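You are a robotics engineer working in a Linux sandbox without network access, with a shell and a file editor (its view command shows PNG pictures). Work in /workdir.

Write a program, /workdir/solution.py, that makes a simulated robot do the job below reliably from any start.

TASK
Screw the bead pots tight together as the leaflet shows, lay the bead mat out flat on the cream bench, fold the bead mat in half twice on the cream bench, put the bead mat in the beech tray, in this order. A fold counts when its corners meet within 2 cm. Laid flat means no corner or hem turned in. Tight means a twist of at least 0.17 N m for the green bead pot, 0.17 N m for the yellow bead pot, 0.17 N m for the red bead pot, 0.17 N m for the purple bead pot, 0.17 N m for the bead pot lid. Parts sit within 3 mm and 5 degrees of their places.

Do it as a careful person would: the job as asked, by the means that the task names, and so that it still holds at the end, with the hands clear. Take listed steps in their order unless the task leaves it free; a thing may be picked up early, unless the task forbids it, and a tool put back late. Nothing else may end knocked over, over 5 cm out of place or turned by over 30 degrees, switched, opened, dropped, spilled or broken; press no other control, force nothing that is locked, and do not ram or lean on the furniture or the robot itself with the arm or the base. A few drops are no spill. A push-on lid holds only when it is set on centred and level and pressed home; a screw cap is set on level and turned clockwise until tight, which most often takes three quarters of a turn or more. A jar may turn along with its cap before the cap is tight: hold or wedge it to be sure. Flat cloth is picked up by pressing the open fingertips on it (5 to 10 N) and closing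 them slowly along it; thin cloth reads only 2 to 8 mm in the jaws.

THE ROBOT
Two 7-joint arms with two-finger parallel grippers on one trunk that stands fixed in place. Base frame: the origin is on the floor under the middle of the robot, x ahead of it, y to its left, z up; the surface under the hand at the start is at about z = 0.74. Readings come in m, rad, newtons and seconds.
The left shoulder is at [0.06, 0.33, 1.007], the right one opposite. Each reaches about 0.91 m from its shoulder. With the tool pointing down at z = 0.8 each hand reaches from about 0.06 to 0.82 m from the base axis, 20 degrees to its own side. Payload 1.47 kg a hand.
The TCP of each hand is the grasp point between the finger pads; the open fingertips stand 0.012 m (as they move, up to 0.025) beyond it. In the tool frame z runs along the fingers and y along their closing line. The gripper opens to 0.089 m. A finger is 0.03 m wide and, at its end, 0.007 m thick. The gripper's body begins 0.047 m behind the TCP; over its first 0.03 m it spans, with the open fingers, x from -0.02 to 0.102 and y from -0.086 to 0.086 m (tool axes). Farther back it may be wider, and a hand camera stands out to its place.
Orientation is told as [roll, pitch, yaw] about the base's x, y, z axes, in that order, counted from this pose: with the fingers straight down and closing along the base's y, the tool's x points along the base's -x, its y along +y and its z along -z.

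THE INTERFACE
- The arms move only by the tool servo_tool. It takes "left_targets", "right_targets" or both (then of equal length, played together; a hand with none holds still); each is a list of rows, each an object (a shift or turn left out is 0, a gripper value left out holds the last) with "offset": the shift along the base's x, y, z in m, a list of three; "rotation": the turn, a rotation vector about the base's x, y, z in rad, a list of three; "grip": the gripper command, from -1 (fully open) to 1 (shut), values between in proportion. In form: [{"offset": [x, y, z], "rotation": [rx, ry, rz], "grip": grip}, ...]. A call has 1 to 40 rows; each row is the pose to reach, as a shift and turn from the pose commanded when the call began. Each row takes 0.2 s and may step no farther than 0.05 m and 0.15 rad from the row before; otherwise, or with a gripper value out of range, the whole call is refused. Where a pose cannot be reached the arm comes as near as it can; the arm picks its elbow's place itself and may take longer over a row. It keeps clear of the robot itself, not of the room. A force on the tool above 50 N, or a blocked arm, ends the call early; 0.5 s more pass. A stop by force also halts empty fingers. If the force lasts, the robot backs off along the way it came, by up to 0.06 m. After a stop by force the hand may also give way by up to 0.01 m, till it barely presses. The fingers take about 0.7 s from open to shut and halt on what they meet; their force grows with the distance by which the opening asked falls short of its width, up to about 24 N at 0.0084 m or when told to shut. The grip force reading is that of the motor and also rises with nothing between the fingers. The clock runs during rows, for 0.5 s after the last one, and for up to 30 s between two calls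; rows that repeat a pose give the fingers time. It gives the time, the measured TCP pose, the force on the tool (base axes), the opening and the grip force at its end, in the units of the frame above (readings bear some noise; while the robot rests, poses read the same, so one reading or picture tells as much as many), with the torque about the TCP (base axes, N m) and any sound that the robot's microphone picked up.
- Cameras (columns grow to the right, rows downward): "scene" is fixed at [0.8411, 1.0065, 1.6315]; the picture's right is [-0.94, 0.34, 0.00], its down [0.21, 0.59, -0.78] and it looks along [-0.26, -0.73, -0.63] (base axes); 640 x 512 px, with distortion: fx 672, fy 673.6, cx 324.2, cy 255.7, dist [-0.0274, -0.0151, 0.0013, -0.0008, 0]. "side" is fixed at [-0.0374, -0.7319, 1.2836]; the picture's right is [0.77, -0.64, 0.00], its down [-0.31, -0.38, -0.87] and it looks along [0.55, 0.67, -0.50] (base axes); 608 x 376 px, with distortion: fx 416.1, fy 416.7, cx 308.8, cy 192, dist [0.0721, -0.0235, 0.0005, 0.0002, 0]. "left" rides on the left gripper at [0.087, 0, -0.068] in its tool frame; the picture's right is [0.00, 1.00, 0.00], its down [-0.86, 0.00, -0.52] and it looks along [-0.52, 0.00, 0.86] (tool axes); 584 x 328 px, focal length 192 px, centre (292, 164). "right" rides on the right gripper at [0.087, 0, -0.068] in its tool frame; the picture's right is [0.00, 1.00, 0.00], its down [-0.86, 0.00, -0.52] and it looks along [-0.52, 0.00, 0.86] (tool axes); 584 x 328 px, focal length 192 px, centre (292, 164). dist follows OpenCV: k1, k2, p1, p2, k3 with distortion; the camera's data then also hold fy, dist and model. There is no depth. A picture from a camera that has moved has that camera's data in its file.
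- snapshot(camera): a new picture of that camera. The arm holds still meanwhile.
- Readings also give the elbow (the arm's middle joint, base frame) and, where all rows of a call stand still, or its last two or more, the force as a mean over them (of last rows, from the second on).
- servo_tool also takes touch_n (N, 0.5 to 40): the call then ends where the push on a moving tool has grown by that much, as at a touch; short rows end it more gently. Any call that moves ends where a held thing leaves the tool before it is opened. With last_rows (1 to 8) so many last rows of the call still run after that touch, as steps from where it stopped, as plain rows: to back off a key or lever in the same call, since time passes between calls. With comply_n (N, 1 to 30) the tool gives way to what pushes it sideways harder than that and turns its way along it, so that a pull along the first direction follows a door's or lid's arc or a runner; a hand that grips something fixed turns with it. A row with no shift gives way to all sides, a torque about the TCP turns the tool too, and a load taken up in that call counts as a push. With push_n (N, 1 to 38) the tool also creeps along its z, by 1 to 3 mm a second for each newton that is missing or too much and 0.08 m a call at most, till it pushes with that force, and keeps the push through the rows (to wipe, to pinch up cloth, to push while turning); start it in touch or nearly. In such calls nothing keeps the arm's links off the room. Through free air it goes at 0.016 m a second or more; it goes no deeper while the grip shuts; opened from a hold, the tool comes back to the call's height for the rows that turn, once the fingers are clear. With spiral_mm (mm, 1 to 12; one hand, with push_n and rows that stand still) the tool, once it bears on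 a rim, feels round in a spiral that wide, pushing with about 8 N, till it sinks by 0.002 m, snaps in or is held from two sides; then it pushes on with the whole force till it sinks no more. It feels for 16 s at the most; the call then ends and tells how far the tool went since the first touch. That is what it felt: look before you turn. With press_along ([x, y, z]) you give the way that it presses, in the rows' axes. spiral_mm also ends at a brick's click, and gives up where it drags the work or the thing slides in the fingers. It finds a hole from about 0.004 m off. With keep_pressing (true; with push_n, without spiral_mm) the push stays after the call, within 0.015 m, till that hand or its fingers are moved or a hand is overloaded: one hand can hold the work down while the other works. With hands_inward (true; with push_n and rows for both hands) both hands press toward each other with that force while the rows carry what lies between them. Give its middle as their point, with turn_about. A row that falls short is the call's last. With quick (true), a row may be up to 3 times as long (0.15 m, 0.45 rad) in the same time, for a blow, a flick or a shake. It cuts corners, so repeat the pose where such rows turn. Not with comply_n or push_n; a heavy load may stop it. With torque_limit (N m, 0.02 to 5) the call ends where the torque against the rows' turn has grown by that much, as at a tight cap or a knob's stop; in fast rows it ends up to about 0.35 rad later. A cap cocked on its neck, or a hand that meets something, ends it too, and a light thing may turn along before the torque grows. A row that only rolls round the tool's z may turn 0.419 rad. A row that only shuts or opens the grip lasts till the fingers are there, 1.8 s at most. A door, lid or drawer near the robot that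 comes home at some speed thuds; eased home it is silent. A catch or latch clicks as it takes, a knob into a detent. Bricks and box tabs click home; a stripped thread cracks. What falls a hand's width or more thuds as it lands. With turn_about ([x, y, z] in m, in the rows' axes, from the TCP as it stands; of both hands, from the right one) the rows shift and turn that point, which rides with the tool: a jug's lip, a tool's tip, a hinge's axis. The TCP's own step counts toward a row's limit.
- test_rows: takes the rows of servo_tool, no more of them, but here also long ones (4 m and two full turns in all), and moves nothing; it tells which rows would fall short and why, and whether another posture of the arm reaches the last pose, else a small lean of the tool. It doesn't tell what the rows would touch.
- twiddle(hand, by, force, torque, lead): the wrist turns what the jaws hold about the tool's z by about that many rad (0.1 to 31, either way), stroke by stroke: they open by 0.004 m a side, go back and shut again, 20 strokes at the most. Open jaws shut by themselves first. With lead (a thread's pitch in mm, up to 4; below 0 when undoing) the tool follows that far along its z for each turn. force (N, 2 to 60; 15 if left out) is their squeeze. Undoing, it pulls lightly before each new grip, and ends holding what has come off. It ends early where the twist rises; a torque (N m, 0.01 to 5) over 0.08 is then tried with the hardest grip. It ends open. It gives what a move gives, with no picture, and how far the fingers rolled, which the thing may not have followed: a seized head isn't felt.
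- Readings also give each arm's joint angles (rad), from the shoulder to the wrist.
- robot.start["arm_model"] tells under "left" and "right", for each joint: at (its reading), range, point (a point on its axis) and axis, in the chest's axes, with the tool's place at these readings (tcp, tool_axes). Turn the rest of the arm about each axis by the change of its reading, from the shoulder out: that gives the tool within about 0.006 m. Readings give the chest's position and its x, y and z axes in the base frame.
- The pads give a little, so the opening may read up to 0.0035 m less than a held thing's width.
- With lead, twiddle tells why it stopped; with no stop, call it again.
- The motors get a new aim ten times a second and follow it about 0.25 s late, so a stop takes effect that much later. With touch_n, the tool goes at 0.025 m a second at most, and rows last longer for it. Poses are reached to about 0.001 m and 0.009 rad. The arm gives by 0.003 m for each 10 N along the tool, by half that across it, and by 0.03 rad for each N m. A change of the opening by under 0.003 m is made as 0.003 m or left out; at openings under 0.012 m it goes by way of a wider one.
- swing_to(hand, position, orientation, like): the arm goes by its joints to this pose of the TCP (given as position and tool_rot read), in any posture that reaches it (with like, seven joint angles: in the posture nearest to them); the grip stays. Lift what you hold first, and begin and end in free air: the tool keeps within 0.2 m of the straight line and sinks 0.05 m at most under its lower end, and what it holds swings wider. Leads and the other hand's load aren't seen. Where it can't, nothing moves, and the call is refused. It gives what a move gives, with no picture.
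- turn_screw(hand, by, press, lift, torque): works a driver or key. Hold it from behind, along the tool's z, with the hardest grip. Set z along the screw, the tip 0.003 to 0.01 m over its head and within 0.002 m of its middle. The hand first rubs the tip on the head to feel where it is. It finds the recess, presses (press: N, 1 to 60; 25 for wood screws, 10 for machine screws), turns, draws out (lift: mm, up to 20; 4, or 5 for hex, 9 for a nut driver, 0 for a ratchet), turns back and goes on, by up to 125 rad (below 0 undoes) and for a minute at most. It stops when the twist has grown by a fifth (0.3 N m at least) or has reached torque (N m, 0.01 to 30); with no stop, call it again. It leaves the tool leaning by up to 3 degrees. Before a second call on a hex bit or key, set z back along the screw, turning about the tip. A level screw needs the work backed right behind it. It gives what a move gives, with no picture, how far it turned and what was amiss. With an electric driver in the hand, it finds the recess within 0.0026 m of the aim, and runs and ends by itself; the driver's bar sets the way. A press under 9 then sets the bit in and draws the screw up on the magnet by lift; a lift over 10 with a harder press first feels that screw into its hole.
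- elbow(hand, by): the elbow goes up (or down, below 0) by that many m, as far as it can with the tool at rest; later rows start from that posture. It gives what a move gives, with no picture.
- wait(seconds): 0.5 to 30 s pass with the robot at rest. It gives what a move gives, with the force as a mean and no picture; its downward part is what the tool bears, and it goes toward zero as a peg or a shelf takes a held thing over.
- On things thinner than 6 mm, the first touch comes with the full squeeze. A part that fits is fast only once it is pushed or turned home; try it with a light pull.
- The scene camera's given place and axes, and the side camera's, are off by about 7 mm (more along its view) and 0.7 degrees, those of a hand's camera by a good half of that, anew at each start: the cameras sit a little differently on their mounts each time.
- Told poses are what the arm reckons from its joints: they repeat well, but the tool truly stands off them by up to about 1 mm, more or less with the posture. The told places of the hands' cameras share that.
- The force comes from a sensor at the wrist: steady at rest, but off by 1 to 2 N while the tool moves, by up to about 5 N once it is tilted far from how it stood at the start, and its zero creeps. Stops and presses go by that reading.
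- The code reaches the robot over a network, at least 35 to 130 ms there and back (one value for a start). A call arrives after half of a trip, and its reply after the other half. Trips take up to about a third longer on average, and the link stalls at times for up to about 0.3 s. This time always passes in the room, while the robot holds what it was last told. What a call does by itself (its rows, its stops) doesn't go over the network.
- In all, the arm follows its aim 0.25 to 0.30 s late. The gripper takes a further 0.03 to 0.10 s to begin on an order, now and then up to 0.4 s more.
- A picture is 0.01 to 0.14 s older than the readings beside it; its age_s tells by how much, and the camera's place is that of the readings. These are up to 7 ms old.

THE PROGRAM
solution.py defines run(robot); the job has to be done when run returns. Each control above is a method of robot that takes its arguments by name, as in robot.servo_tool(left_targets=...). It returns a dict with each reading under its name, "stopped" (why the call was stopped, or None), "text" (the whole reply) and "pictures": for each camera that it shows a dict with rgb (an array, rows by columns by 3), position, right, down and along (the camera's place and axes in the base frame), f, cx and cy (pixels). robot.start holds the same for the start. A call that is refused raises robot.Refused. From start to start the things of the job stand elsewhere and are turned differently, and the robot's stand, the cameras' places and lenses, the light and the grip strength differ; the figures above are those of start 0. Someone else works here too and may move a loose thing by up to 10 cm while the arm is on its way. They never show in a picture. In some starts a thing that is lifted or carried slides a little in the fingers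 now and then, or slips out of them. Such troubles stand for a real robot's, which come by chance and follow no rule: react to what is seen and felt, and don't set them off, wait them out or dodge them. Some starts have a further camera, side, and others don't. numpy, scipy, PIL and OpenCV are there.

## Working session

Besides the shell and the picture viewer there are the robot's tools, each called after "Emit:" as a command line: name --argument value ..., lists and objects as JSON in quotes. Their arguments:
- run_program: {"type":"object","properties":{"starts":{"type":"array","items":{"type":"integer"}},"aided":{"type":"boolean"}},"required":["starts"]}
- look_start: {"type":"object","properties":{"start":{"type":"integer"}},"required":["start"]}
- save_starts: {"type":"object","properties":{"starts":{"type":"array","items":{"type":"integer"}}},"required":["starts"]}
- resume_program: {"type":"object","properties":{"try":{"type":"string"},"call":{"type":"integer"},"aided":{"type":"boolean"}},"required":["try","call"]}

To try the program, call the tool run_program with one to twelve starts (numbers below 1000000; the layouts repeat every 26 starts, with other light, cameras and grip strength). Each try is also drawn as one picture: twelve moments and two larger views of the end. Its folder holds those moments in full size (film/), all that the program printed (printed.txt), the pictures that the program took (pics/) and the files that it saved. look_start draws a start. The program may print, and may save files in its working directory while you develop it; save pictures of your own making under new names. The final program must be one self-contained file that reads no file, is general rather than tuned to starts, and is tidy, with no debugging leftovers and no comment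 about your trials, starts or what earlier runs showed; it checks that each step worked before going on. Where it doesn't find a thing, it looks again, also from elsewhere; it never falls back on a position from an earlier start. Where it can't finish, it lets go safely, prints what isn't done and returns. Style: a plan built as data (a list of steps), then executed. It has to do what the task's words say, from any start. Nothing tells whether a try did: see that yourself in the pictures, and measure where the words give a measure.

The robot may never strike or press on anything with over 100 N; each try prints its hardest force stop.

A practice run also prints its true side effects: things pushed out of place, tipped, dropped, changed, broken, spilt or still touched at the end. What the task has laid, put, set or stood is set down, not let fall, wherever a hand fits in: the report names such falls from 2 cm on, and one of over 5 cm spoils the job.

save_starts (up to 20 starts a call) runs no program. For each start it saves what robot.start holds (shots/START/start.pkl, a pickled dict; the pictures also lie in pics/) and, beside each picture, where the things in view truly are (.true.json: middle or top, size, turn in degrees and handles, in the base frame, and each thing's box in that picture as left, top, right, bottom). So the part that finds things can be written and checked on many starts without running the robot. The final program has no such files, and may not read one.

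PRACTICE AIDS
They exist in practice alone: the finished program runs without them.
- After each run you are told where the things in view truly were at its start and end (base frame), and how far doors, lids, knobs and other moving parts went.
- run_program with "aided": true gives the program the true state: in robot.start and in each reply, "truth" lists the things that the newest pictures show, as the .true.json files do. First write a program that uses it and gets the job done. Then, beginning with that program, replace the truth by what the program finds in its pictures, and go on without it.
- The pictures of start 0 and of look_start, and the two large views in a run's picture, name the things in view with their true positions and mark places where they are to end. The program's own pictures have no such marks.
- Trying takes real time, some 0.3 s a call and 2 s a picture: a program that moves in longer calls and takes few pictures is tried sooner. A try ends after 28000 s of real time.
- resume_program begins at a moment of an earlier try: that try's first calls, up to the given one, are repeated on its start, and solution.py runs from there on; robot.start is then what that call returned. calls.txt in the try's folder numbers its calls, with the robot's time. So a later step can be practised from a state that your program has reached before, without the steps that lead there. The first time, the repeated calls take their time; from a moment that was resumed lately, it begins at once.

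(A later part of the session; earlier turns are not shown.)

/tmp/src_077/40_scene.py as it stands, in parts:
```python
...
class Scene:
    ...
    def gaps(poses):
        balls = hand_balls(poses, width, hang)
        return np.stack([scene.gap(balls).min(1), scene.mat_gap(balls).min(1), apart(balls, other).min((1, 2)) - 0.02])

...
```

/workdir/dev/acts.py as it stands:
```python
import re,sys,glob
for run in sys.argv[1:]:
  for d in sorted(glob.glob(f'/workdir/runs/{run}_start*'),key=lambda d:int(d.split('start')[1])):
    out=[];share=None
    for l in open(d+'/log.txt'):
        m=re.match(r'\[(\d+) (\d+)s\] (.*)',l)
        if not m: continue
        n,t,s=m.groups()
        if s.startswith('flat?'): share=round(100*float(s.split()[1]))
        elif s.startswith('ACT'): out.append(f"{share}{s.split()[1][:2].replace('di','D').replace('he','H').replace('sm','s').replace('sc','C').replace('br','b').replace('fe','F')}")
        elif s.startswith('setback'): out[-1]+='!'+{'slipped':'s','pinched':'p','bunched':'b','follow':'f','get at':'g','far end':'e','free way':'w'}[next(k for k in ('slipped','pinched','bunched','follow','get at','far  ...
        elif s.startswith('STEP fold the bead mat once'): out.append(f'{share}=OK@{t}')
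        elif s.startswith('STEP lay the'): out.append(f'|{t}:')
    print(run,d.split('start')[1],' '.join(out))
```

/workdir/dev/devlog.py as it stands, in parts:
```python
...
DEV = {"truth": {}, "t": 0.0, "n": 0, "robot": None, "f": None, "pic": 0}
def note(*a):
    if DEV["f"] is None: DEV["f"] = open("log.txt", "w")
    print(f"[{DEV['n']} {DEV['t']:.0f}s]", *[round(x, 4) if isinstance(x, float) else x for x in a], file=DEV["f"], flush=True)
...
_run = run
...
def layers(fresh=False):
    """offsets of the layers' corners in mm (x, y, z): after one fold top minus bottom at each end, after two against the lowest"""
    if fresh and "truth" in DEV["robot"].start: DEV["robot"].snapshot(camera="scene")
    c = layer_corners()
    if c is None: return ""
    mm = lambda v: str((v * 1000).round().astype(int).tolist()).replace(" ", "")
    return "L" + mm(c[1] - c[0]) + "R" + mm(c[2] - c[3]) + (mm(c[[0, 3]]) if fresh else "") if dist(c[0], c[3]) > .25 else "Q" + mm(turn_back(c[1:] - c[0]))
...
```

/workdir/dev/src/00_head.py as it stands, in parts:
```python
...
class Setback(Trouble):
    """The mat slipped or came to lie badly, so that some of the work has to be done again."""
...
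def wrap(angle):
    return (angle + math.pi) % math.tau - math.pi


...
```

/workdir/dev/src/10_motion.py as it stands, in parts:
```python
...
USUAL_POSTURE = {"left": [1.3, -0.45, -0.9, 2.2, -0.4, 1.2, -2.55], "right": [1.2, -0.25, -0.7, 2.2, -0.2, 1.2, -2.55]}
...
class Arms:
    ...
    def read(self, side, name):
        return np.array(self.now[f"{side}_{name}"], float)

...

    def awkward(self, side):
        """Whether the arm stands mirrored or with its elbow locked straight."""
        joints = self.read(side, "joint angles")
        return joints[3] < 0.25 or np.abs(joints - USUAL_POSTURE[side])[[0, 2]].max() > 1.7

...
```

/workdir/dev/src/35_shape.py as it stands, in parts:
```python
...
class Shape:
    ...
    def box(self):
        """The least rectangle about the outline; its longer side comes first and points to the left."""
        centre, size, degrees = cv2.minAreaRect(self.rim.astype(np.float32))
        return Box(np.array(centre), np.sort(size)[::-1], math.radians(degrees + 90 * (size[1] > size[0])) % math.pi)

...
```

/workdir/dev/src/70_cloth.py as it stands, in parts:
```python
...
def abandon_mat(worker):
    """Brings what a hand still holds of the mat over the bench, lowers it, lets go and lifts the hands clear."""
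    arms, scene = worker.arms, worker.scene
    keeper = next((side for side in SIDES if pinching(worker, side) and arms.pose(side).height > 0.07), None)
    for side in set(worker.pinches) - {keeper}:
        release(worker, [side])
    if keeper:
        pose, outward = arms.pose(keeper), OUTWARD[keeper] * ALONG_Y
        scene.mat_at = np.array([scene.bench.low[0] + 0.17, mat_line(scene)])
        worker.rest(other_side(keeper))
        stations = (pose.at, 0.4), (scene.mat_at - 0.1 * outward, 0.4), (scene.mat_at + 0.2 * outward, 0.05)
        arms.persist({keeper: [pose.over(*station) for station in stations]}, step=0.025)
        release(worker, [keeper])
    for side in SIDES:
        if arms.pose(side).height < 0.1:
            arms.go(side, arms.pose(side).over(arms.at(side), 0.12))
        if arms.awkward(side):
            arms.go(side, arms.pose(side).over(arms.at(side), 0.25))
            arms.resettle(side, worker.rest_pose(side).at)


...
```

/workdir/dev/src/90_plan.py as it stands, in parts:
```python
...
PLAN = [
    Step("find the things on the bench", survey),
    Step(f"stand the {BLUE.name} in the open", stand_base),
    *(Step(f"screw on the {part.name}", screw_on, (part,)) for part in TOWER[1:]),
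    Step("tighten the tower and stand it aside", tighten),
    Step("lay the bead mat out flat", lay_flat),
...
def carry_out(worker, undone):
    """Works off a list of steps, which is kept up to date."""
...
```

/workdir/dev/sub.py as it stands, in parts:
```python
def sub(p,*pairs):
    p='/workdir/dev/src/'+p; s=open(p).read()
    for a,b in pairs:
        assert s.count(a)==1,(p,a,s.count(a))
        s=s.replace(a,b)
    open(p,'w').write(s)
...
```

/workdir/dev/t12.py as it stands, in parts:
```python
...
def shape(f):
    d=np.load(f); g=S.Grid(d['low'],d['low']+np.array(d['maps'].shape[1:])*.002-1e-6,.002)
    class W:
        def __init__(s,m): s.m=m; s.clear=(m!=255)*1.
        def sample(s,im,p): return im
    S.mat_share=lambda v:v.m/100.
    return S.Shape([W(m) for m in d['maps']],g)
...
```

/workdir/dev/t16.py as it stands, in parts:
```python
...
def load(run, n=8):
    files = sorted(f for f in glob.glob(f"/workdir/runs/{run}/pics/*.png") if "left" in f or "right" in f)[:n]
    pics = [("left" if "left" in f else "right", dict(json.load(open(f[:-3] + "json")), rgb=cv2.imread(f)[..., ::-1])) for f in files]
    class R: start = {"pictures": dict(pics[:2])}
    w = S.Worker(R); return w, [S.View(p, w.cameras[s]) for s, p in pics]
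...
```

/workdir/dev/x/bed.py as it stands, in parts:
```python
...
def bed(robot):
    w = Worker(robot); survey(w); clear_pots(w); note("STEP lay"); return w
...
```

```bash
cd /workdir/dev; cat > /tmp/e.py <<'E'
from sub import *
sub('10_motion.py',('''np.abs(joints - USUAL_POSTURE[side])[[0, 2]].max() > 1.7''','''abs(wrap(joints[0] - USUAL_POSTURE[side][0])) > 1.9 or self.jammed(side)'''),
('''    def awkward(self, side):''','''    def jammed(self, side):
        """Whether one of the joints that swing the elbow round is at its end."""
        return np.abs(self.read(side, "joint angles")[[0, 2]]).max() > 2.95

    def awkward(self, side):'''))
sub('70_cloth.py',('if arms.awkward(side):','if arms.jammed(side):'))
E
PYTHONPATH=. python3 /tmp/e.py
cat > x/c5.py <<'E'
def check_fold(shape, size):
    over = shape.box.size - size
    note("folded?", (over * 1000).round(1), round(shape.share, 3), round(shape.dents * 1000), layers(), "GAP", gaps())
    if gaps() > 55: raise Setback("gross")
E
cat > x/mix.py <<'E'
def MAIN(robot):
    DEV["cap"] = 860
    if int(robot.start["left_position"][0] * 1e4) % 3 == 0: return _run(robot)
    w = bed(robot)
    while True:
        carry_out(w, PLAN[-4:])
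        if DEV["t"] > 560: break
E
cat x/bed.py; python3 - <<'E'
import pickle
print([(s,int(pickle.load(open(f'/workdir/shots/{s}/start.pkl','rb'))['left_position'][0]*1e4)%3) for s in range(26)])
E
python3 build.py x/bed.py x/c5.py x/mix.py; python3 ck.py
```

```text
def clear_pots(w):
    """test bed only: sets the pots along the bench's ends, by the truth"""
    a, s = w.arms, w.scene
    w.landmarks.clear(); w.sightings.clear()
    for part in TOWER: s.places[part] = np.array(DEV["truth"][part.name]["centre"][:2])
    for part in sorted(TOWER, key=lambda p: s.places[p][0]) + [None] + list(TOWER):
        if part is None: w.rest("left"); w.rest("right"); DEV["robot"].snapshot(camera="scene"); continue
        if abs(DEV["truth"][part.name]["centre"][1] - s.bench.centre[1]) > .49: continue
        for attempt in range(2):
            DEV["robot"].snapshot(camera="scene") if attempt else None
            xy = s.places[part] = np.array(DEV["truth"][part.name]["centre"][:2])
            found = grasps(w, part, SIDES, (0.0, 0.35, 0.6, -0.35, 0.8, 1.0))
            if not found: break
            _, side, pose = found[0]
            if dist(xy, a.at(other_side(side))[:2]) < .35: w.rest(other_side(side))
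            w.travel(side, pose.raised(.05), settle=0); a.go(side, pose, step=.02)
            if abs(a.grip(side, 0.0) - .05) > .005:
                a.grip(side, .075); a.go(side, pose.raised(.06)); continue
            w.moved(part)
            pts = s.grid.points
            score = OUTWARD[side] * pts[..., 1] + .35 * pts[..., 0] - 5 * (s.room(pts) < .033) - 5 * ~upright_reach(side, pts)
            to = s.grid.best(score)[0]
            pose = replace(pose, width=None)
            goal = Pose(above(to, hang_of(s, part)), min(yaws_like(side, to, math.pi / 2, math.pi), key=lambda y: abs(y - pose.yaw)))
            a.go(side, pose.raised(.09), goal.raised(.09), goal.raised(.003), step=.045); a.grip(side, .056); a.go(side, goal.raised(.08))
            w.moved(part, to); break
def bed(robot):
    w = Worker(robot); survey(w); clear_pots(w); note("STEP lay"); return w
def resumed(robot):
    w = bare_worker(robot)
    for part in TOWER:
        if part.name in DEV["truth"] and len(w.scene.stack) == 1: w.scene.places[part] = np.array(DEV["truth"][part.name]["centre"][:2])
    return w
[(0, 0), (1, 1), (2, 2), (3, 2), (4, 2), (5, 1), (6, 0), (7, 0), (8, 0), (9, 0), (10, 0), (11, 2), (12, 0), (13, 1), (14, 2), (15, 0), (16, 1), (17, 1), (18, 2), (19, 1), (20, 2), (21, 0), (22, 0), (23, 2), (24, 0), (25, 2)]
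undefined set()
```

Emit:
run_program --starts '[0,7,10,21,3,5,13,14,19,20,23,25]' --aided true

```text
start 0: the program ran to its end; ended at 863 s after 538 calls; force stops 0; side effects: bm mat is still touched; picture: runs/078_start0/film.png
truly, at the start (base frame, m): blue bead pot middle [0.578, 0.153, 0.756], turned 87.0 degrees; green bead pot middle [0.674, -0.043, 0.756], turned 127.0 degrees; yellow bead pot middle [0.494, 0.053, 0.756], turned -48.0 degrees; red bead pot middle [0.559, -0.067, 0.756], turned -78.0 degrees; purple bead pot middle [0.683, -0.25, 0.756], turned 137.0 degrees; bead pot lid middle [0.775, 0.319, 0.747], turned 41.0 degrees; bead mat middle [0.519, 0.259, 0.76], its own corners [[0.529, 0.393, 0.741], [0.552, 0.29, 0.741], [0.532, 0.222, 0.785], [0.523, 0.31, 0.795]], 25% lying open; cream bench top [0.637, -0.04, 0.74], turned -90.0 degrees; beech tray top [0.488, -0.334, 0.745], turned -86.0 degrees; beech tray middle [0.488, -0.334, 0.752], turned -86.0 degrees; bead pot leaflet middle [0.831, -0.04, 0.873], turned -90.0 degrees
truly, at the end (base frame, m): blue bead pot middle [0.719, 0.392, 0.756], turned -7.0 degrees; green bead pot middle [0.719, 0.392, 0.782], turned 35.0 degrees; yellow bead pot middle [0.719, 0.392, 0.808], turned -132.0 degrees; red bead pot middle [0.719, 0.392, 0.834], turned -141.0 degrees; purple bead pot middle [0.719, 0.392, 0.86], turned 86.0 degrees; bead pot lid middle [0.719, 0.392, 0.877], turned -16.0 degrees; bead mat middle [0.441, 0.235, 0.749], its own corners [[0.488, 0.096, 0.741], [0.47, 0.398, 0.76], [0.47, 0.406, 0.756], [0.489, 0.085, 0.741]], 33% lying open; cream bench top [0.637, -0.04, 0.74], turned -90.0 degrees; beech tray top [0.488, -0.334, 0.745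], turned -86.0 degrees; bead pot leaflet middle [0.831, -0.04, 0.873], turned -90.0 degrees; beech tray middle [0.488, -0.334, 0.752], turned -86.0 degrees
Trying again: the edge of the bead mat could not be taken.
Laying the bead mat out again: the edge of the bead mat could not be taken.
RuntimeError: dev time cap

start 7: the program ran to its end; ended at 197 s after 145 calls; force stops 1, the hardest at 50 N; side effects: none; picture: runs/078_start7/film.png
truly, at the start (base frame, m): blue bead pot middle [0.53, -0.156, 0.756], turned -96.0 degrees; green bead pot middle [0.562, -0.325, 0.756], turned -161.0 degrees; yellow bead pot middle [0.413, -0.141, 0.756], turned -90.0 degrees; red bead pot middle [0.503, 0.036, 0.756], turned 82.0 degrees; purple bead pot middle [0.409, -0.246, 0.756], turned -166.0 degrees; bead pot lid middle [0.516, 0.122, 0.747], turned 47.0 degrees; bead mat middle [0.337, 0.106, 0.757], its own corners [[0.37, 0.243, 0.743], [0.377, 0.114, 0.741], [0.332, 0.056, 0.763], [0.417, 0.148, 0.741]], 30% lying open; cream bench top [0.537, -0.19, 0.74], turned -90.0 degrees; beech tray top [0.437, -0.53, 0.745], turned -95.0 degrees; bead pot leaflet middle [0.728, -0.174, 0.873], turned -89.0 degrees
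truly, at the end (base frame, m): blue bead pot middle [0.392, -0.077, 0.756], turned -166.0 degrees; green bead pot middle [0.392, -0.077, 0.782], turned 173.0 degrees; yellow bead pot middle [0.392, -0.077, 0.808], turned -97.0 degrees; red bead pot middle [0.392, -0.077, 0.835], turned -179.0 degrees; purple bead pot middle [0.409, -0.246, 0.756], turned -166.0 degrees; bead pot lid middle [0.516, 0.122, 0.747], turned 47.0 degrees; bead mat middle [0.337, 0.106, 0.757], its own corners [[0.37, 0.243, 0.743], [0.377, 0.114, 0.741], [0.332, 0.056, 0.763], [0.417, 0.148, 0.741]], 30% lying open; cream bench top [0.537, -0.19, 0.74], turned -90.0 degrees; beech tray top [0.437, -0.53, 0.745], turned -95.0 degrees; bead pot leaflet middle [0.728, -0.174, 0.873], turned -89.0 degrees
Stopped: no hand can get at the red bead pot. Not done: screw on the red bead pot; screw on the purple bead pot; screw on the bead pot lid; tighten the tower and stand it aside; lay the bead mat out flat; fold the bead mat once; fold the bead mat again; put the bead mat in the tray.

start 10: the program ran to its end; ended at 166 s after 113 calls; force stops 1, the hardest at 50 N; side effects: none; picture: runs/078_start10/film.png
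truly, at the start (base frame, m): blue bead pot middle [0.644, -0.106, 0.756], turned -37.0 degrees; green bead pot middle [0.678, -0.223, 0.756], turned 81.0 degrees; yellow bead pot middle [0.686, 0.257, 0.756], turned 150.0 degrees; red bead pot middle [0.647, 0.007, 0.756], turned 18.0 degrees; purple bead pot middle [0.516, -0.186, 0.756], turned 60.0 degrees; bead pot lid middle [0.564, 0.093, 0.747], turned -89.0 degrees; bead mat middle [0.418, 0.153, 0.76], its own corners [[0.392, 0.271, 0.764], [0.462, 0.17, 0.745], [0.427, 0.089, 0.791], [0.422, 0.212, 0.769]], 23% lying open; cream bench top [0.637, -0.09, 0.74], turned -90.0 degrees; beech tray top [0.614, -0.438, 0.745], turned -84.0 degrees
truly, at the end (base frame, m): blue bead pot middle [0.399, -0.109, 0.756], turned -83.0 degrees; green bead pot middle [0.399, -0.109, 0.782], turned 76.0 degrees; yellow bead pot middle [0.399, -0.109, 0.809], turned -104.0 degrees; red bead pot middle [0.647, 0.007, 0.756], turned 18.0 degrees; purple bead pot middle [0.516, -0.186, 0.756], turned 60.0 degrees; bead pot lid middle [0.564, 0.093, 0.747], turned -89.0 degrees; bead mat middle [0.418, 0.153, 0.76], its own corners [[0.392, 0.271, 0.764], [0.462, 0.17, 0.745], [0.427, 0.089, 0.791], [0.422, 0.212, 0.769]], 23% lying open; cream bench top [0.637, -0.09, 0.74], turned -90.0 degrees; beech tray top [0.614, -0.438, 0.745], turned -84.0 degrees; beech tray middle [0.614, -0.438, 0.752], turned -84.0 degrees
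Stopped: the blue bead pot is nowhere to be seen. Not done: screw on the yellow bead pot; screw on the red bead pot; screw on the purple bead pot; screw on the bead pot lid; tighten the tower and stand it aside; lay the bead mat out flat; fold the bead mat once; fold the bead mat again; put the bead mat in the tray.

start 21: the program ran to its end; ended at 862 s after 540 calls; force stops 0; side effects: none; picture: runs/078_start21/film.png
truly, at the start (base frame, m): blue bead pot middle [0.663, 0.072, 0.756], turned -95.0 degrees; green bead pot middle [0.473, -0.177, 0.756], turned 129.0 degrees; yellow bead pot middle [0.538, -0.016, 0.756], turned -122.0 degrees; red bead pot middle [0.535, -0.095, 0.756], turned -175.0 degrees; purple bead pot middle [0.445, -0.268, 0.756], turned -125.0 degrees; bead pot lid middle [0.572, 0.185, 0.747], turned 130.0 degrees; bead mat middle [0.347, 0.117, 0.758], its own corners [[0.339, 0.246, 0.761], [0.391, 0.145, 0.741], [0.361, 0.063, 0.775], [0.383, 0.177, 0.741]], 26% lying open; cream bench top [0.537, -0.19, 0.74], turned -90.0 degrees; beech tray top [0.519, -0.578, 0.745], turned -86.0 degrees; bead pot leaflet middle [0.727, -0.205, 0.873], turned -89.0 degrees
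truly, at the end (base frame, m): blue bead pot middle [0.72, 0.356, 0.756], turned -128.0 degrees; green bead pot middle [0.72, 0.356, 0.782], turned 112.0 degrees; yellow bead pot middle [0.72, 0.356, 0.808], turned -174.0 degrees; red bead pot middle [0.72, 0.356, 0.834], turned 143.0 degrees; purple bead pot middle [0.72, 0.356, 0.86], turned -109.0 degrees; bead pot lid middle [0.72, 0.356, 0.877], turned 66.0 degrees; bead mat middle [0.372, 0.26, 0.751], its own corners [[0.386, 0.371, 0.752], [0.379, 0.369, 0.747], [0.375, 0.37, 0.75], [0.318, 0.267, 0.741]], 25% lying open; cream bench top [0.537, -0.19, 0.74], turned -90.0 degrees; beech tray top [0.519, -0.578, 0.745], turned -87.0 degrees; bead pot leaflet middle [0.727, -0.205, 0.873], turned -89.0 degrees
Trying again: the edge of the bead mat could not be taken.
Laying the bead mat out again: the edge of the bead mat could not be taken.
RuntimeError: dev time cap

start 3: the program ran to its end; ended at 861 s after 477 calls; force stops 2, the hardest at 50 N; side effects: bm mat is still touched; picture: runs/078_start3/film.png
truly, at the start (base frame, m): blue bead pot middle [0.586, -0.075, 0.756], turned -98.0 degrees; green bead pot middle [0.694, -0.182, 0.756], turned -168.0 degrees; yellow bead pot middle [0.716, -0.08, 0.756], turned 20.0 degrees; red bead pot middle [0.596, -0.255, 0.756], turned -42.0 degrees; purple bead pot middle [0.69, -0.378, 0.756], turned -164.0 degrees; bead pot lid middle [0.71, 0.155, 0.747], turned -143.0 degrees; bead mat middle [0.479, 0.052, 0.755], its own corners [[0.543, 0.172, 0.741], [0.522, 0.071, 0.741], [0.475, 0.009, 0.767], [0.555, 0.026, 0.741]], 28% lying open; cream bench top [0.687, -0.19, 0.74], turned -90.0 degrees; beech tray top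 [0.642, -0.579, 0.745], turned -73.0 degrees
truly, at the end (base frame, m): blue bead pot middle [0.726, 0.384, 0.756], turned -115.0 degrees; green bead pot middle [0.441, -0.763, 0.756], turned -171.0 degrees; yellow bead pot middle [0.515, -0.707, 0.756], turned -33.0 degrees; red bead pot middle [0.565, -0.766, 0.756], turned -81.0 degrees; purple bead pot middle [0.507, -0.771, 0.756], turned -166.0 degrees; bead pot lid middle [0.65, 0.388, 0.747], turned -139.0 degrees; bead mat middle [0.514, 0.164, 0.75], its own corners [[0.521, 0.003, 0.748], [0.469, 0.219, 0.741], [0.525, 0.37, 0.759], [0.581, 0.094, 0.741]], 34% lying open; cream bench top [0.687, -0.19, 0.74], turned -90.0 degrees; beech tray top [0.647, -0.569, 0.745], turned -73.0 degrees; beech tray middle [0.647, -0.569, 0.752], turned -73.0 degrees
Laying the bead mat out again: gross.
RuntimeError: dev time cap

start 5: the program ran to its end; ended at 861 s after 450 calls; force stops 1, the hardest at 50 N; side effects: bm mat is still touched; picture: runs/078_start5/film.png
truly, at the start (base frame, m): blue bead pot middle [0.638, 0.153, 0.756], turned -109.0 degrees; green bead pot middle [0.578, -0.086, 0.756], turned -146.0 degrees; yellow bead pot middle [0.689, 0.062, 0.756], turned -84.0 degrees; red bead pot middle [0.68, -0.05, 0.756], turned 56.0 degrees; purple bead pot middle [0.627, -0.207, 0.756], turned 16.0 degrees; bead pot lid middle [0.676, 0.235, 0.747], turned -96.0 degrees; bead mat middle [0.501, 0.263, 0.758], its own corners [[0.486, 0.387, 0.765], [0.543, 0.294, 0.741], [0.506, 0.221, 0.778], [0.516, 0.294, 0.783]], 24% lying open; cream bench top [0.687, -0.04, 0.74], turned -90.0 degrees; beech tray top [0.54, -0.404, 0.745], turned -82.0 degrees; beech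 tray middle [0.54, -0.404, 0.752], turned -82.0 degrees
truly, at the end (base frame, m): blue bead pot middle [0.693, 0.541, 0.756], turned -117.0 degrees; green bead pot middle [0.666, -0.612, 0.756], turned -134.0 degrees; yellow bead pot middle [0.565, 0.542, 0.756], turned -85.0 degrees; red bead pot middle [0.54, -0.611, 0.756], turned 57.0 degrees; purple bead pot middle [0.607, -0.614, 0.756], turned 9.0 degrees; bead pot lid middle [0.624, 0.539, 0.747], turned -97.0 degrees; bead mat middle [0.516, 0.027, 0.742], its own corners [[0.394, -0.154, 0.741], [0.404, 0.183, 0.748], [0.636, 0.207, 0.741], [0.646, -0.146, 0.743]], 99% lying open; cream bench top [0.687, -0.04, 0.74], turned -90.0 degrees; beech tray top [0.539, -0.408, 0.745], turned -82.0 degrees; bead pot leaflet middle [0.863, -0.074, 0.873], turned -95.0 degrees; beech tray middle [0.539, -0.408, 0.752], turned -82.0 degrees
Trying again: the edge of the bead mat could not be taken.
Laying the bead mat out again: the edge of the bead mat could not be taken.
RuntimeError: dev time cap

start 13: the program ran to its end; ended at 861 s after 472 calls; force stops 1, the hardest at 50 N; side effects: bm mat is still touched; picture: runs/078_start13/film.png
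truly, at the start (base frame, m): blue bead pot middle [0.735, -0.088, 0.756], turned 75.0 degrees; green bead pot middle [0.569, -0.136, 0.756], turned -124.0 degrees; yellow bead pot middle [0.681, 0.145, 0.756], turned -92.0 degrees; red bead pot middle [0.738, -0.28, 0.756], turned 175.0 degrees; purple bead pot middle [0.599, -0.248, 0.756], turned 120.0 degrees; bead pot lid middle [0.646, 0.037, 0.747], turned 33.0 degrees; bead mat middle [0.51, 0.161, 0.758], its own corners [[0.494, 0.287, 0.765], [0.547, 0.178, 0.745], [0.504, 0.123, 0.776], [0.55, 0.215, 0.762]], 25% lying open; cream bench top [0.687, -0.14, 0.74], turned -90.0 degrees; beech tray top [0.617, -0.514, 0.745], turned -94.0 degrees
truly, at the end (base frame, m): blue bead pot middle [0.694, -0.354, 0.755], turned 29.0 degrees; green bead pot middle [0.593, -0.726, 0.756], turned -116.0 degrees; yellow bead pot middle [0.727, 0.427, 0.756], turned -58.0 degrees; red bead pot middle [0.559, -0.675, 0.756], turned 110.0 degrees; purple bead pot middle [0.526, -0.727, 0.756], turned 118.0 degrees; bead pot lid middle [0.656, 0.425, 0.747], turned 19.0 degrees; bead mat middle [0.549, 0.009, 0.746], its own corners [[0.614, 0.16, 0.785], [0.433, -0.025, 0.741], [0.613, -0.204, 0.741], [0.46, 0.019, 0.754]], 49% lying open; cream bench top [0.687, -0.14, 0.74], turned -90.0 degrees; beech tray top [0.617, -0.514, 0.745], turned -94.0 degrees; bead pot leaflet middle [0.881, -0.14, 0.873], turned -90.0 degrees
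RuntimeError: dev time cap

start 14: the program ran to its end; ended at 864 s after 450 calls; force stops 0; side effects: bm mat is still touched; picture: runs/078_start14/film.png
truly, at the start (base frame, m): blue bead pot middle [0.624, 0.187, 0.756], turned -100.0 degrees; green bead pot middle [0.59, -0.027, 0.756], turned -172.0 degrees; yellow bead pot middle [0.623, 0.06, 0.756], turned 118.0 degrees; red bead pot middle [0.506, -0.078, 0.756], turned 139.0 degrees; purple bead pot middle [0.627, -0.233, 0.756], turned 87.0 degrees; bead pot lid middle [0.549, 0.292, 0.747], turned 14.0 degrees; bead mat middle [0.428, 0.278, 0.759], its own corners [[0.416, 0.414, 0.748], [0.462, 0.292, 0.753], [0.428, 0.237, 0.785], [0.477, 0.349, 0.741]], 25% lying open; cream bench top [0.587, -0.04, 0.74], turned -90.0 degrees; beech tray top [0.436, -0.366, 0.745], turned -85.0 degrees; beech tray middle [0.436, -0.366, 0.752], turned -85.0 degrees
truly, at the end (base frame, m): blue bead pot middle [0.629, 0.532, 0.756], turned -116.0 degrees; green bead pot middle [0.603, -0.619, 0.756], turned -175.0 degrees; yellow bead pot middle [0.535, -0.614, 0.756], turned 64.0 degrees; red bead pot middle [0.661, -0.618, 0.756], turned 150.0 degrees; purple bead pot middle [0.68, -0.561, 0.756], turned 96.0 degrees; bead pot lid middle [0.69, 0.536, 0.747], turned 102.0 degrees; bead mat middle [0.466, 0.019, 0.748], its own corners [[0.517, -0.193, 0.761], [0.347, 0.095, 0.75], [0.523, 0.147, 0.746], [0.408, -0.093, 0.753]], 47% lying open; cream bench top [0.587, -0.04, 0.74], turned -90.0 degrees; beech tray top [0.436, -0.366, 0.745], turned -85.0 degrees; beech tray middle [0.436, -0.366, 0.752], turned -85.0 degrees; bead pot leaflet middle [0.781, -0.04, 0.873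], turned -90.0 degrees
Trying again: the edge of the bead mat could not be taken.
Laying the bead mat out again: the edge of the bead mat could not be taken.
RuntimeError: dev time cap

start 19: the program ran to its end; ended at 862 s after 446 calls; force stops 5, the hardest at 69 N; side effects: none; picture: runs/078_start19/film.png
truly, at the start (base frame, m): blue bead pot middle [0.461, -0.171, 0.756], turned 96.0 degrees; green bead pot middle [0.57, -0.153, 0.756], turned 47.0 degrees; yellow bead pot middle [0.586, 0.099, 0.756], turned 69.0 degrees; red bead pot middle [0.616, 0.021, 0.756], turned -76.0 degrees; purple bead pot middle [0.506, -0.058, 0.756], turned 168.0 degrees; bead pot lid middle [0.756, 0.263, 0.747], turned -169.0 degrees; bead mat middle [0.471, 0.231, 0.756], its own corners [[0.511, 0.368, 0.742], [0.507, 0.243, 0.75], [0.47, 0.18, 0.767], [0.555, 0.252, 0.741]], 30% lying open; cream bench top [0.587, -0.04, 0.74], turned -90.0 degrees; beech tray top [0.456, -0.407, 0.745], turned -104.0 degrees; beech tray middle [0.456, -0.407, 0.752], turned -104.0 degrees; bead pot leaflet middle [0.781, -0.04, 0.873], turned -90.0 degrees
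truly, at the end (base frame, m): 
Laying the bead mat out again: gross.
RuntimeError: dev time cap

start 20: the program ran to its end; ended at 864 s after 433 calls; force stops 1, the hardest at 50 N; side effects: none; picture: runs/078_start20/film.png
truly, at the start (base frame, m): blue bead pot middle [0.553, -0.218, 0.756], turned -86.0 degrees; green bead pot middle [0.517, -0.31, 0.756], turned 134.0 degrees; yellow bead pot middle [0.531, 0.025, 0.756], turned -3.0 degrees; red bead pot middle [0.55, 0.105, 0.756], turned -178.0 degrees; purple bead pot middle [0.58, -0.079, 0.756], turned -8.0 degrees; bead pot lid middle [0.706, 0.143, 0.747], turned -128.0 degrees; bead mat middle [0.41, 0.183, 0.759], its own corners [[0.41, 0.293, 0.762], [0.457, 0.189, 0.75], [0.412, 0.139, 0.769], [0.491, 0.211, 0.741]], 25% lying open; cream bench top [0.587, -0.14, 0.74], turned -90.0 degrees; beech tray top [0.474, -0.503, 0.745], turned -102.0 degrees; beech tray middle [0.474, -0.503, 0.752], turned -102.0 degrees
truly, at the end (base frame, m): blue bead pot middle [0.525, -0.731, 0.756], turned -82.0 degrees; green bead pot middle [0.592, -0.731, 0.756], turned 136.0 degrees; yellow bead pot middle [0.722, 0.422, 0.756], turned -26.0 degrees; red bead pot middle [0.659, 0.421, 0.756], turned 153.0 degrees; purple bead pot middle [0.619, -0.68, 0.756], turned -9.0 degrees; bead pot lid middle [0.595, 0.431, 0.747], turned -97.0 degrees; bead mat middle [0.475, -0.14, 0.744], its own corners [[0.425, -0.052, 0.741], [0.427, -0.056, 0.751], [0.423, -0.052, 0.749], [0.419, -0.051, 0.743]], 27% lying open; cream bench top [0.587, -0.14, 0.74], turned -90.0 degrees; beech tray top [0.475, -0.506, 0.745], turned -101.0 degrees; beech tray middle [0.475, -0.506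, 0.752], turned -101.0 degrees; bead pot leaflet middle [0.772, -0.121, 0.873], turned -91.0 degrees
Trying again: the edge of the bead mat could not be taken.
Laying the bead mat out again: the edge of the bead mat could not be taken.
RuntimeError: dev time cap

start 23: the program ran to its end; ended at 860 s after 433 calls; force stops 1, the hardest at 50 N; side effects: bm mat is still touched; picture: runs/078_start23/film.png
truly, at the start (base frame, m): blue bead pot middle [0.55, -0.062, 0.756], turned 51.0 degrees; green bead pot middle [0.633, -0.023, 0.756], turned 21.0 degrees; yellow bead pot middle [0.603, 0.06, 0.756], turned -82.0 degrees; red bead pot middle [0.647, -0.124, 0.756], turned 78.0 degrees; purple bead pot middle [0.734, -0.186, 0.756], turned 19.0 degrees; bead pot lid middle [0.697, 0.23, 0.747], turned -74.0 degrees; bead mat middle [0.516, 0.267, 0.757], its own corners [[0.55, 0.408, 0.746], [0.554, 0.275, 0.741], [0.507, 0.217, 0.78], [0.601, 0.283, 0.741]], 31% lying open; cream bench top [0.687, -0.04, 0.74], turned -90.0 degrees; beech tray top [0.589, -0.41, 0.745], turned -74.0 degrees; beech tray middle [0.589, -0.41, 0.752], turned -74.0 degrees
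truly, at the end (base frame, m): blue bead pot middle [0.654, -0.623, 0.756], turned 25.0 degrees; green bead pot middle [0.594, -0.62, 0.756], turned 18.0 degrees; yellow bead pot middle [0.699, 0.531, 0.756], turned -52.0 degrees; red bead pot middle [0.538, -0.624, 0.756], turned 81.0 degrees; purple bead pot middle [0.673, -0.565, 0.756], turned -68.0 degrees; bead pot lid middle [0.628, 0.541, 0.747], turned -75.0 degrees; bead mat middle [0.562, 0.005, 0.742], its own corners [[0.423, -0.161, 0.744], [0.461, 0.188, 0.752], [0.678, 0.168, 0.741], [0.667, -0.18, 0.745]], 95% lying open; cream bench top [0.687, -0.04, 0.74], turned -90.0 degrees; beech tray top [0.589, -0.408, 0.745], turned -74.0 degrees; bead pot leaflet middle [0.879, -0.066, 0.873], turned -90.0 degrees; beech tray middle [0.589, -0.408, 0.752], turned -74.0 degrees
Trying again: the edge of the bead mat could not be taken.
Laying the bead mat out again: the edge of the bead mat could not be taken.
RuntimeError: dev time cap

start 25: the program ran to its end; ended at 862 s after 450 calls; force stops 1, the hardest at 50 N; side effects: none; picture: runs/078_start25/film.png
truly, at the start (base frame, m): blue bead pot middle [0.416, -0.099, 0.756], turned -55.0 degrees; green bead pot middle [0.575, -0.136, 0.756], turned -139.0 degrees; yellow bead pot middle [0.595, 0.097, 0.756], turned -75.0 degrees; red bead pot middle [0.497, -0.035, 0.756], turned 76.0 degrees; purple bead pot middle [0.571, -0.228, 0.756], turned -40.0 degrees; bead pot lid middle [0.577, 0.188, 0.747], turned 52.0 degrees; bead mat middle [0.386, 0.121, 0.758], its own corners [[0.367, 0.241, 0.749], [0.424, 0.151, 0.741], [0.396, 0.066, 0.78], [0.485, 0.148, 0.741]], 26% lying open; cream bench top [0.587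, -0.09, 0.74], turned -90.0 degrees; beech tray top [0.446, -0.437, 0.745], turned -97.0 degrees; bead pot leaflet middle [0.763, -0.165, 0.873], turned -88.0 degrees; beech tray middle [0.446, -0.437, 0.752], turned -97.0 degrees
truly, at the end (base frame, m): blue bead pot middle [0.636, -0.662, 0.756], turned -48.0 degrees; green bead pot middle [0.513, -0.662, 0.756], turned -136.0 degrees; yellow bead pot middle [0.64, 0.491, 0.756], turned -76.0 degrees; red bead pot middle [0.571, -0.664, 0.756], turned 79.0 degrees; purple bead pot middle [0.66, -0.611, 0.756], turned -43.0 degrees; bead pot lid middle [0.7, 0.488, 0.747], turned 84.0 degrees; bead mat middle [0.469, 0.01, 0.744], its own corners [[0.499, -0.208, 0.755], [0.347, 0.094, 0.741], [0.5, 0.222, 0.746], [0.351, -0.08, 0.741]], 56% lying open; cream bench top [0.587, -0.09, 0.74], turned -90.0 degrees; beech tray top [0.446, -0.435, 0.745], turned -97.0 degrees; beech tray middle [0.446, -0.435, 0.752], turned -97.0 degrees; bead pot leaflet middle [0.763, -0.165, 0.873], turned -88.0 degrees
Trying again: the edge of the bead mat could not be taken.
Laying the bead mat out again: the edge of the bead mat could not be taken.
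RuntimeError: dev time cap
```

```bash
cd /workdir; python3 dev/acts.py 078; for d in runs/078_start*; do grep -E "\] (folded\?|ironed|scooped|laid \[|floor|evened|overshoot|SETBACK)" $d/log.txt | sed -E 's/^\[([0-9]+) ([0-9]+)s\]/\1/; s/\[\[[0-9]{3},.*\]\]//' | cut -c1-100 | sed "s#^#${d##*start} #" ; done | grep -v ironed | cut -c1-110
```

```text
078 0 |385: 29D 52H 88H 97s 98C 98s 101=OK@643 |819: 26D
078 3 |105: 28D 42H 90D 47H 90s 90H 84H 98s 96C 97H 92s 91C 80H 85H 95s 99=OK@728 |831: 30D
078 5 |105: 24D 37H 92H 83s 85s 86s 88H 98=OK@392 |568: 25D 38D 95s 97s 98C 75H 98H
078 7 
078 10 
078 13 |157: 23D 27H 63H 64D 36H 80H 88H 85H 91C 75H 91H 88H 88D 48H
078 14 |112: 27D 63H 57D 47H 98H 101=OK@437 |614: 26D 38H 49H 52D
078 19 |122: 31D 50H 99=OK@273 |325: 52H 47D!s 18D 33H!f 49H 61H 66H 67D 61H 76H 98s
078 20 |101: 24D 41H 89s 100=OK@267 |425: 28F 31D 57H 94s 100=OK@668 |843: 26D
078 21 |389: 24D 52H 97C 96s 98s 97H 98=OK@649 |815: 27D!b
078 23 |122: 31D 44H 97s 98=OK@287 |462: 26D 34H 45H 50D 59H 90H
078 25 |104: 26D 57H 99s 102H 100=OK@301 |476: 27D 39H 49H 53D 35H 38D
0 450 folded? [-5.   6.9] 0.514 6 L[-5,-4,0]R[-4,0,1] GAP 6
0 458 floor 0.0018 0.1
0 462 scooped right 0.003 0.0028 [ 0.4  0.2 -0.1] L[-5,-4,0]R[-4,1,3] rim b21/33 t19/36
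0 480 overshoot [-4. -8.] top 18
0 480 folded? [2.6 5.3] 0.259 5 Q[[-4,-4,1],[-3,-4,4],[-1,-10,7]] GAP 12
0 493 floor 0.0012 0.7
0 497 scooped right 0.0028 0.0 [ 0.2 -0.1  0. ] Q[[-4,-3,1],[-3,-3,4],[-2,-9,7]] 
0 499 SETBACK the edge of the bead mat could not be taken
0 513 floor 0.001 0.2
0 517 scooped right 0.003 0.0 [-0.2 -0.3 -0.4] Q[[-4,-3,1],[-3,-3,4],[-2,-9,7]] 
0 519 SETBACK the edge of the bead mat could not be taken
14 248 folded? [-4.1  5.9] 0.511 6 L[3,-4,7]R[-4,0,3] GAP 9
14 256 floor 0.0014 0.3
14 260 scooped right 0.0027 0.0028 [-0.1  0.7 -0.1] L[3,-4,7]R[-5,0,4] rim b22/28 t21/32
14 278 overshoot [-4. -4.] top 18
14 278 folded? [2.3 8. ] 0.262 5 Q[[3,-4,5],[5,-3,6],[7,-8,7]] GAP 13
14 291 floor 0.0006 0.4
14 295 scooped right 0.0017 0.0 [-0.3  0.3 -0.2] Q[[2,-4,5],[5,-3,6],[6,-8,7]] 
14 297 SETBACK the edge of the bead mat could not be taken
14 311 floor 0.0007 0.0
14 315 scooped right 0.0019 0.0 [-0.6  0.4  0.1] Q[[3,-4,5],[6,-3,6],[7,-8,8]] 
14 317 SETBACK the edge of the bead mat could not be taken
19 156 folded? [1.  7.2] 0.52 5 Q[[0,0,0],[0,0,0],[0,0,0]] GAP 194
19 156 SETBACK gross
20 160 folded? [22.1  3.8] 0.517 14 L[1,11,6]R[-8,16,0] GAP 18
20 167 floor 0.0016 1.2
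20 171 scooped right 0.0033 0.0026 [0.5 0.9 2.5] L[1,11,6]R[-6,16,2] rim b25/38 t10/40
20 189 overshoot [-11. -13.] top 36
20 189 folded? [1.1 5.2] 0.253 12 Q[[0,11,1],[-7,6,1],[2,11,6]] GAP 13
20 203 floor 0.0009 0.5
20 207 scooped right 0.0021 0.0026 [-0.3 -0.4  0.7] Q[[1,11,1],[-7,6,1],[2,11,6]] 
20 209 evened Q[[1,11,1],[-7,6,1],[-1,7,6]] top 28
20 211 laid [-0.1 -0.1 -0.2] Q[[0,9,2],[-6,5,2],[-8,-1,6]]
20 217 folded? [11.8  3.8] 0.265 7 Q[[0,9,2],[-6,5,2],[-8,0,6]] GAP 13
20 354 folded? [12.8 11.1] 0.544 8 L[-6,1,1]R[-9,5,1] GAP 10
20 361 floor 0.0016 0.8
20 365 scooped right 0.0024 0.0026 [-0.3  0.6  3. ] L[-6,1,1]R[-8,1,0] rim b23/35 t24/35
20 383 overshoot [-6. -8.] top 17
20 383 folded? [2.  5.8] 0.261 5 Q[[-6,1,2],[-1,0,8],[2,-4,10]] GAP 12
20 397 floor 0.0007 0.8
20 401 scooped right 0.0018 0.0 [-0.2 -0.4 -0.6] Q[[-5,0,2],[-1,-1,8],[2,-5,10]] 
20 403 SETBACK the edge of the bead mat could not be taken
20 417 floor 0.0008 0.4
20 421 scooped right 0.0017 0.0 [ 0.  -0.5 -0.7] Q[[-6,1,2],[-2,0,8],[2,-4,10]] 
20 423 SETBACK the edge of the bead mat could not be taken
21 457 folded? [11.5  8. ] 0.541 15 L[-6,5,2]R[-8,2,13] GAP 15
21 464 floor 0.0014 0.7
21 468 scooped right 0.0035 0.0036 [0.3 0.6 0.9] L[-6,5,2]R[-7,11,8] rim b25/33 t14/41
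21 485 overshoot [-8. -6.] top 30
21 485 folded? [4.7 7.6] 0.268 6 Q[[-6,6,1],[-6,2,8],[-2,0,15]] GAP 16
21 495 floor 0.0006 1.1
21 499 scooped right 0.0018 0.0 [ 0.1  0.2 -0.1] Q[[-5,6,1],[-5,2,8],[-1,1,15]] 
21 501 SETBACK the edge of the bead mat could not be taken
21 511 floor 0.0006 0.2
21 515 scooped right 0.0015 0.0 [0.1 0.2 0.2] Q[[-6,6,1],[-6,2,8],[-2,0,15]] 
21 517 SETBACK the edge of the bead mat could not be taken
23 164 folded? [-5.6  2.1] 0.502 8 L[-3,-7,0]R[-5,4,9] GAP 11
23 172 floor 0.0016 0.4
23 176 scooped right 0.0027 0.0027 [-0.4  0.2 -0.3] L[-3,-7,0]R[-4,2,10] rim b17/27 t14/37
23 195 overshoot [-1. -4.] top 20
23 195 folded? [2.1 6. ] 0.26 8 Q[[-3,-7,1],[5,5,0],[6,3,11]] GAP 17
23 208 floor 0.0007 0.8
23 212 scooped right 0.0017 0.0 [-0.3 -0.4 -0.1] Q[[-3,-7,1],[4,5,0],[5,3,11]] 
23 214 SETBACK the edge of the bead mat could not be taken
23 227 floor 0.0009 0.2
23 231 scooped right 0.0016 0.0 [ 0.1 -0.8 -0.3] Q[[-3,-7,1],[4,4,0],[5,2,11]] 
23 233 SETBACK the edge of the bead mat could not be taken
25 187 folded? [0.3 6.7] 0.524 6 L[-6,1,3]R[-6,-1,2] GAP 7
25 196 floor 0.0019 0.6
25 200 scooped right 0.0029 0.0027 [ 0.8 -0.3  0.3] L[-6,1,3]R[-6,-1,1] rim b25/34 t27/35
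25 218 overshoot [-4. -6.] top 16
25 218 folded? [4.2 7.9] 0.264 6 Q[[-7,1,3],[0,-2,4],[2,-10,7]] GAP 15
25 232 floor 0.0012 0.6
25 236 scooped right 0.0032 0.0 [ 0.5 -0.2  0.2] Q[[-6,1,3],[0,-2,4],[2,-10,7]] 
25 238 SETBACK the edge of the bead mat could not be taken
25 253 floor 0.0008 0.4
25 257 scooped right 0.003 0.0 [ 0.8 -0.2  0.3] Q[[-6,1,3],[0,-2,4],[2,-10,7]] 
25 259 SETBACK the edge of the bead mat could not be taken
3 435 folded? [15.5  3.9] 0.524 20 L[7,-10,16]R[-6,-17,21] GAP 28
3 442 floor -0.0007 1.7
3 446 scooped right 0.001 0.0019 [ 0.  -0.5  0.2] L[7,-10,16]R[-4,-20,32] rim b-3/1 t15/33
3 463 overshoot [-3. -2.] top 30
3 463 folded? [35.1 20.9] 0.297 17 Q[[-2,-7,13],[5,0,7],[11,-155,4]] GAP 155
3 463 SETBACK gross
5 228 folded? [-4.4  3.4] 0.508 8 L[-6,-3,1]R[-12,5,2] GAP 13
5 236 floor 0.002 0.5
5 240 scooped right 0.0031 0.0028 [-0.5  1.4  3.8] L[-6,-4,1]R[-12,2,-4] rim b15/36 t11/32
5 259 overshoot [-10. -10.] top 17
5 259 folded? [1.8 4.4] 0.254 5 Q[[-5,-2,3],[-1,-1,6],[6,-3,7]] GAP 12
5 272 floor 0.0013 0.6
5 276 scooped right 0.0022 0.0 [-0.7 -0.3  0.7] Q[[-6,-3,3],[-2,-2,6],[5,-3,7]] 
5 278 SETBACK the edge of the bead mat could not be taken
5 292 floor 0.0014 0.6
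5 296 scooped right 0.0023 0.0 [-1.2  0.   0.7] Q[[-6,-3,3],[-2,-2,6],[5,-3,7]] 
5 298 SETBACK the edge of the bead mat could not be taken
```

```bash
cd /workdir/dev; for s in 0 14 20 21 25; do grep -E "closeup" /workdir/runs/078_start$s/log.txt | sed -E 's/d01.*\] \[\[/[[/' | cut -c1-120| sed "s/^/$s /"; done; rm -f /workdir/view/s.png; python3 - <<'E'
import re,cv2,numpy as np
ims=[]
for s in (0,14,20,21,25):
    for l in open(f'/workdir/runs/078_start{s}/log.txt'):
        m=re.match(r'\[(\d+) .*closeup open 0\.2',l)
        if m: ims.append(cv2.putText(cv2.resize(cv2.imread(f'/workdir/runs/078_start{s}/m{int(m[1]):03d}.png'),(315,270)),f'{s}:{m[1]}',(2,12),0,.5,(0,0,255),1))
ims=ims[:8]
cv2.imwrite('/workdir/view/s.png',np.vstack([np.hstack(ims[:4]),np.hstack(ims[4:8])]))
E
```

```text
0 [460 708s] closeup open 0.51 top 30 [[440,104,1],[450,-240,27],[446,-240,28],[435,100,1]]
0 [495 774s] closeup open 0.27 top 18 [[440,100,1],[439,90,8],[437,96,5],[436,96,2]]
0 [515 812s] closeup open 0.26 top 17 [[440,101,1],[438,92,8],[437,98,5],[436,98,2]]
14 [258 508s] closeup open 0.51 top 38 [[415,-270,35],[388,68,1],[391,64,8],[411,-270,38]]
14 [293 571s] closeup open 0.27 top 18 [[396,57,8],[389,65,1],[392,61,6],[394,62,7]]
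14 [313 607s] closeup open 0.27 top 17 [[395,59,9],[389,67,1],[391,63,6],[394,64,7]]
20 [169 336s] closeup open 0.48 top 40 [[449,-43,7],[397,-379,40],[405,-395,40],[448,-54,1]]
20 [205 402s] closeup open 0.26 top 36 [[446,-46,2],[439,-51,2],[448,-46,7],[446,-57,1]]
20 [363 733s] closeup open 0.51 top 34 [[424,-58,4],[398,-402,27],[389,-397,28],[418,-57,5]]
20 [399 796s] closeup open 0.27 top 17 [[424,-60,1],[426,-64,11],[423,-60,9],[418,-59,3]]
20 [419 835s] closeup open 0.27 top 16 [[424,-55,1],[426,-60,11],[423,-56,9],[419,-55,3]]
21 [466 721s] closeup open 0.51 top 39 [[395,-151,5],[414,-495,28],[422,-497,15],[401,-156,3]]
21 [497 780s] closeup open 0.27 top 30 [[395,-156,2],[395,-160,9],[399,-162,16],[401,-162,1]]
21 [513 809s] closeup open 0.27 top 30 [[395,-153,2],[395,-157,8],[399,-158,16],[400,-159,1]]
25 [198 368s] closeup open 0.51 top 29 [[414,3,4],[392,-342,26],[398,-341,24],[420,2,1]]
25 [234 432s] closeup open 0.26 top 16 [[413,-2,4],[420,-5,5],[422,-13,8],[420,-3,1]]
25 [255 469s] closeup open 0.26 top 17 [[414,0,4],[420,-3,5],[422,-11,8],[420,-1,1]]
```

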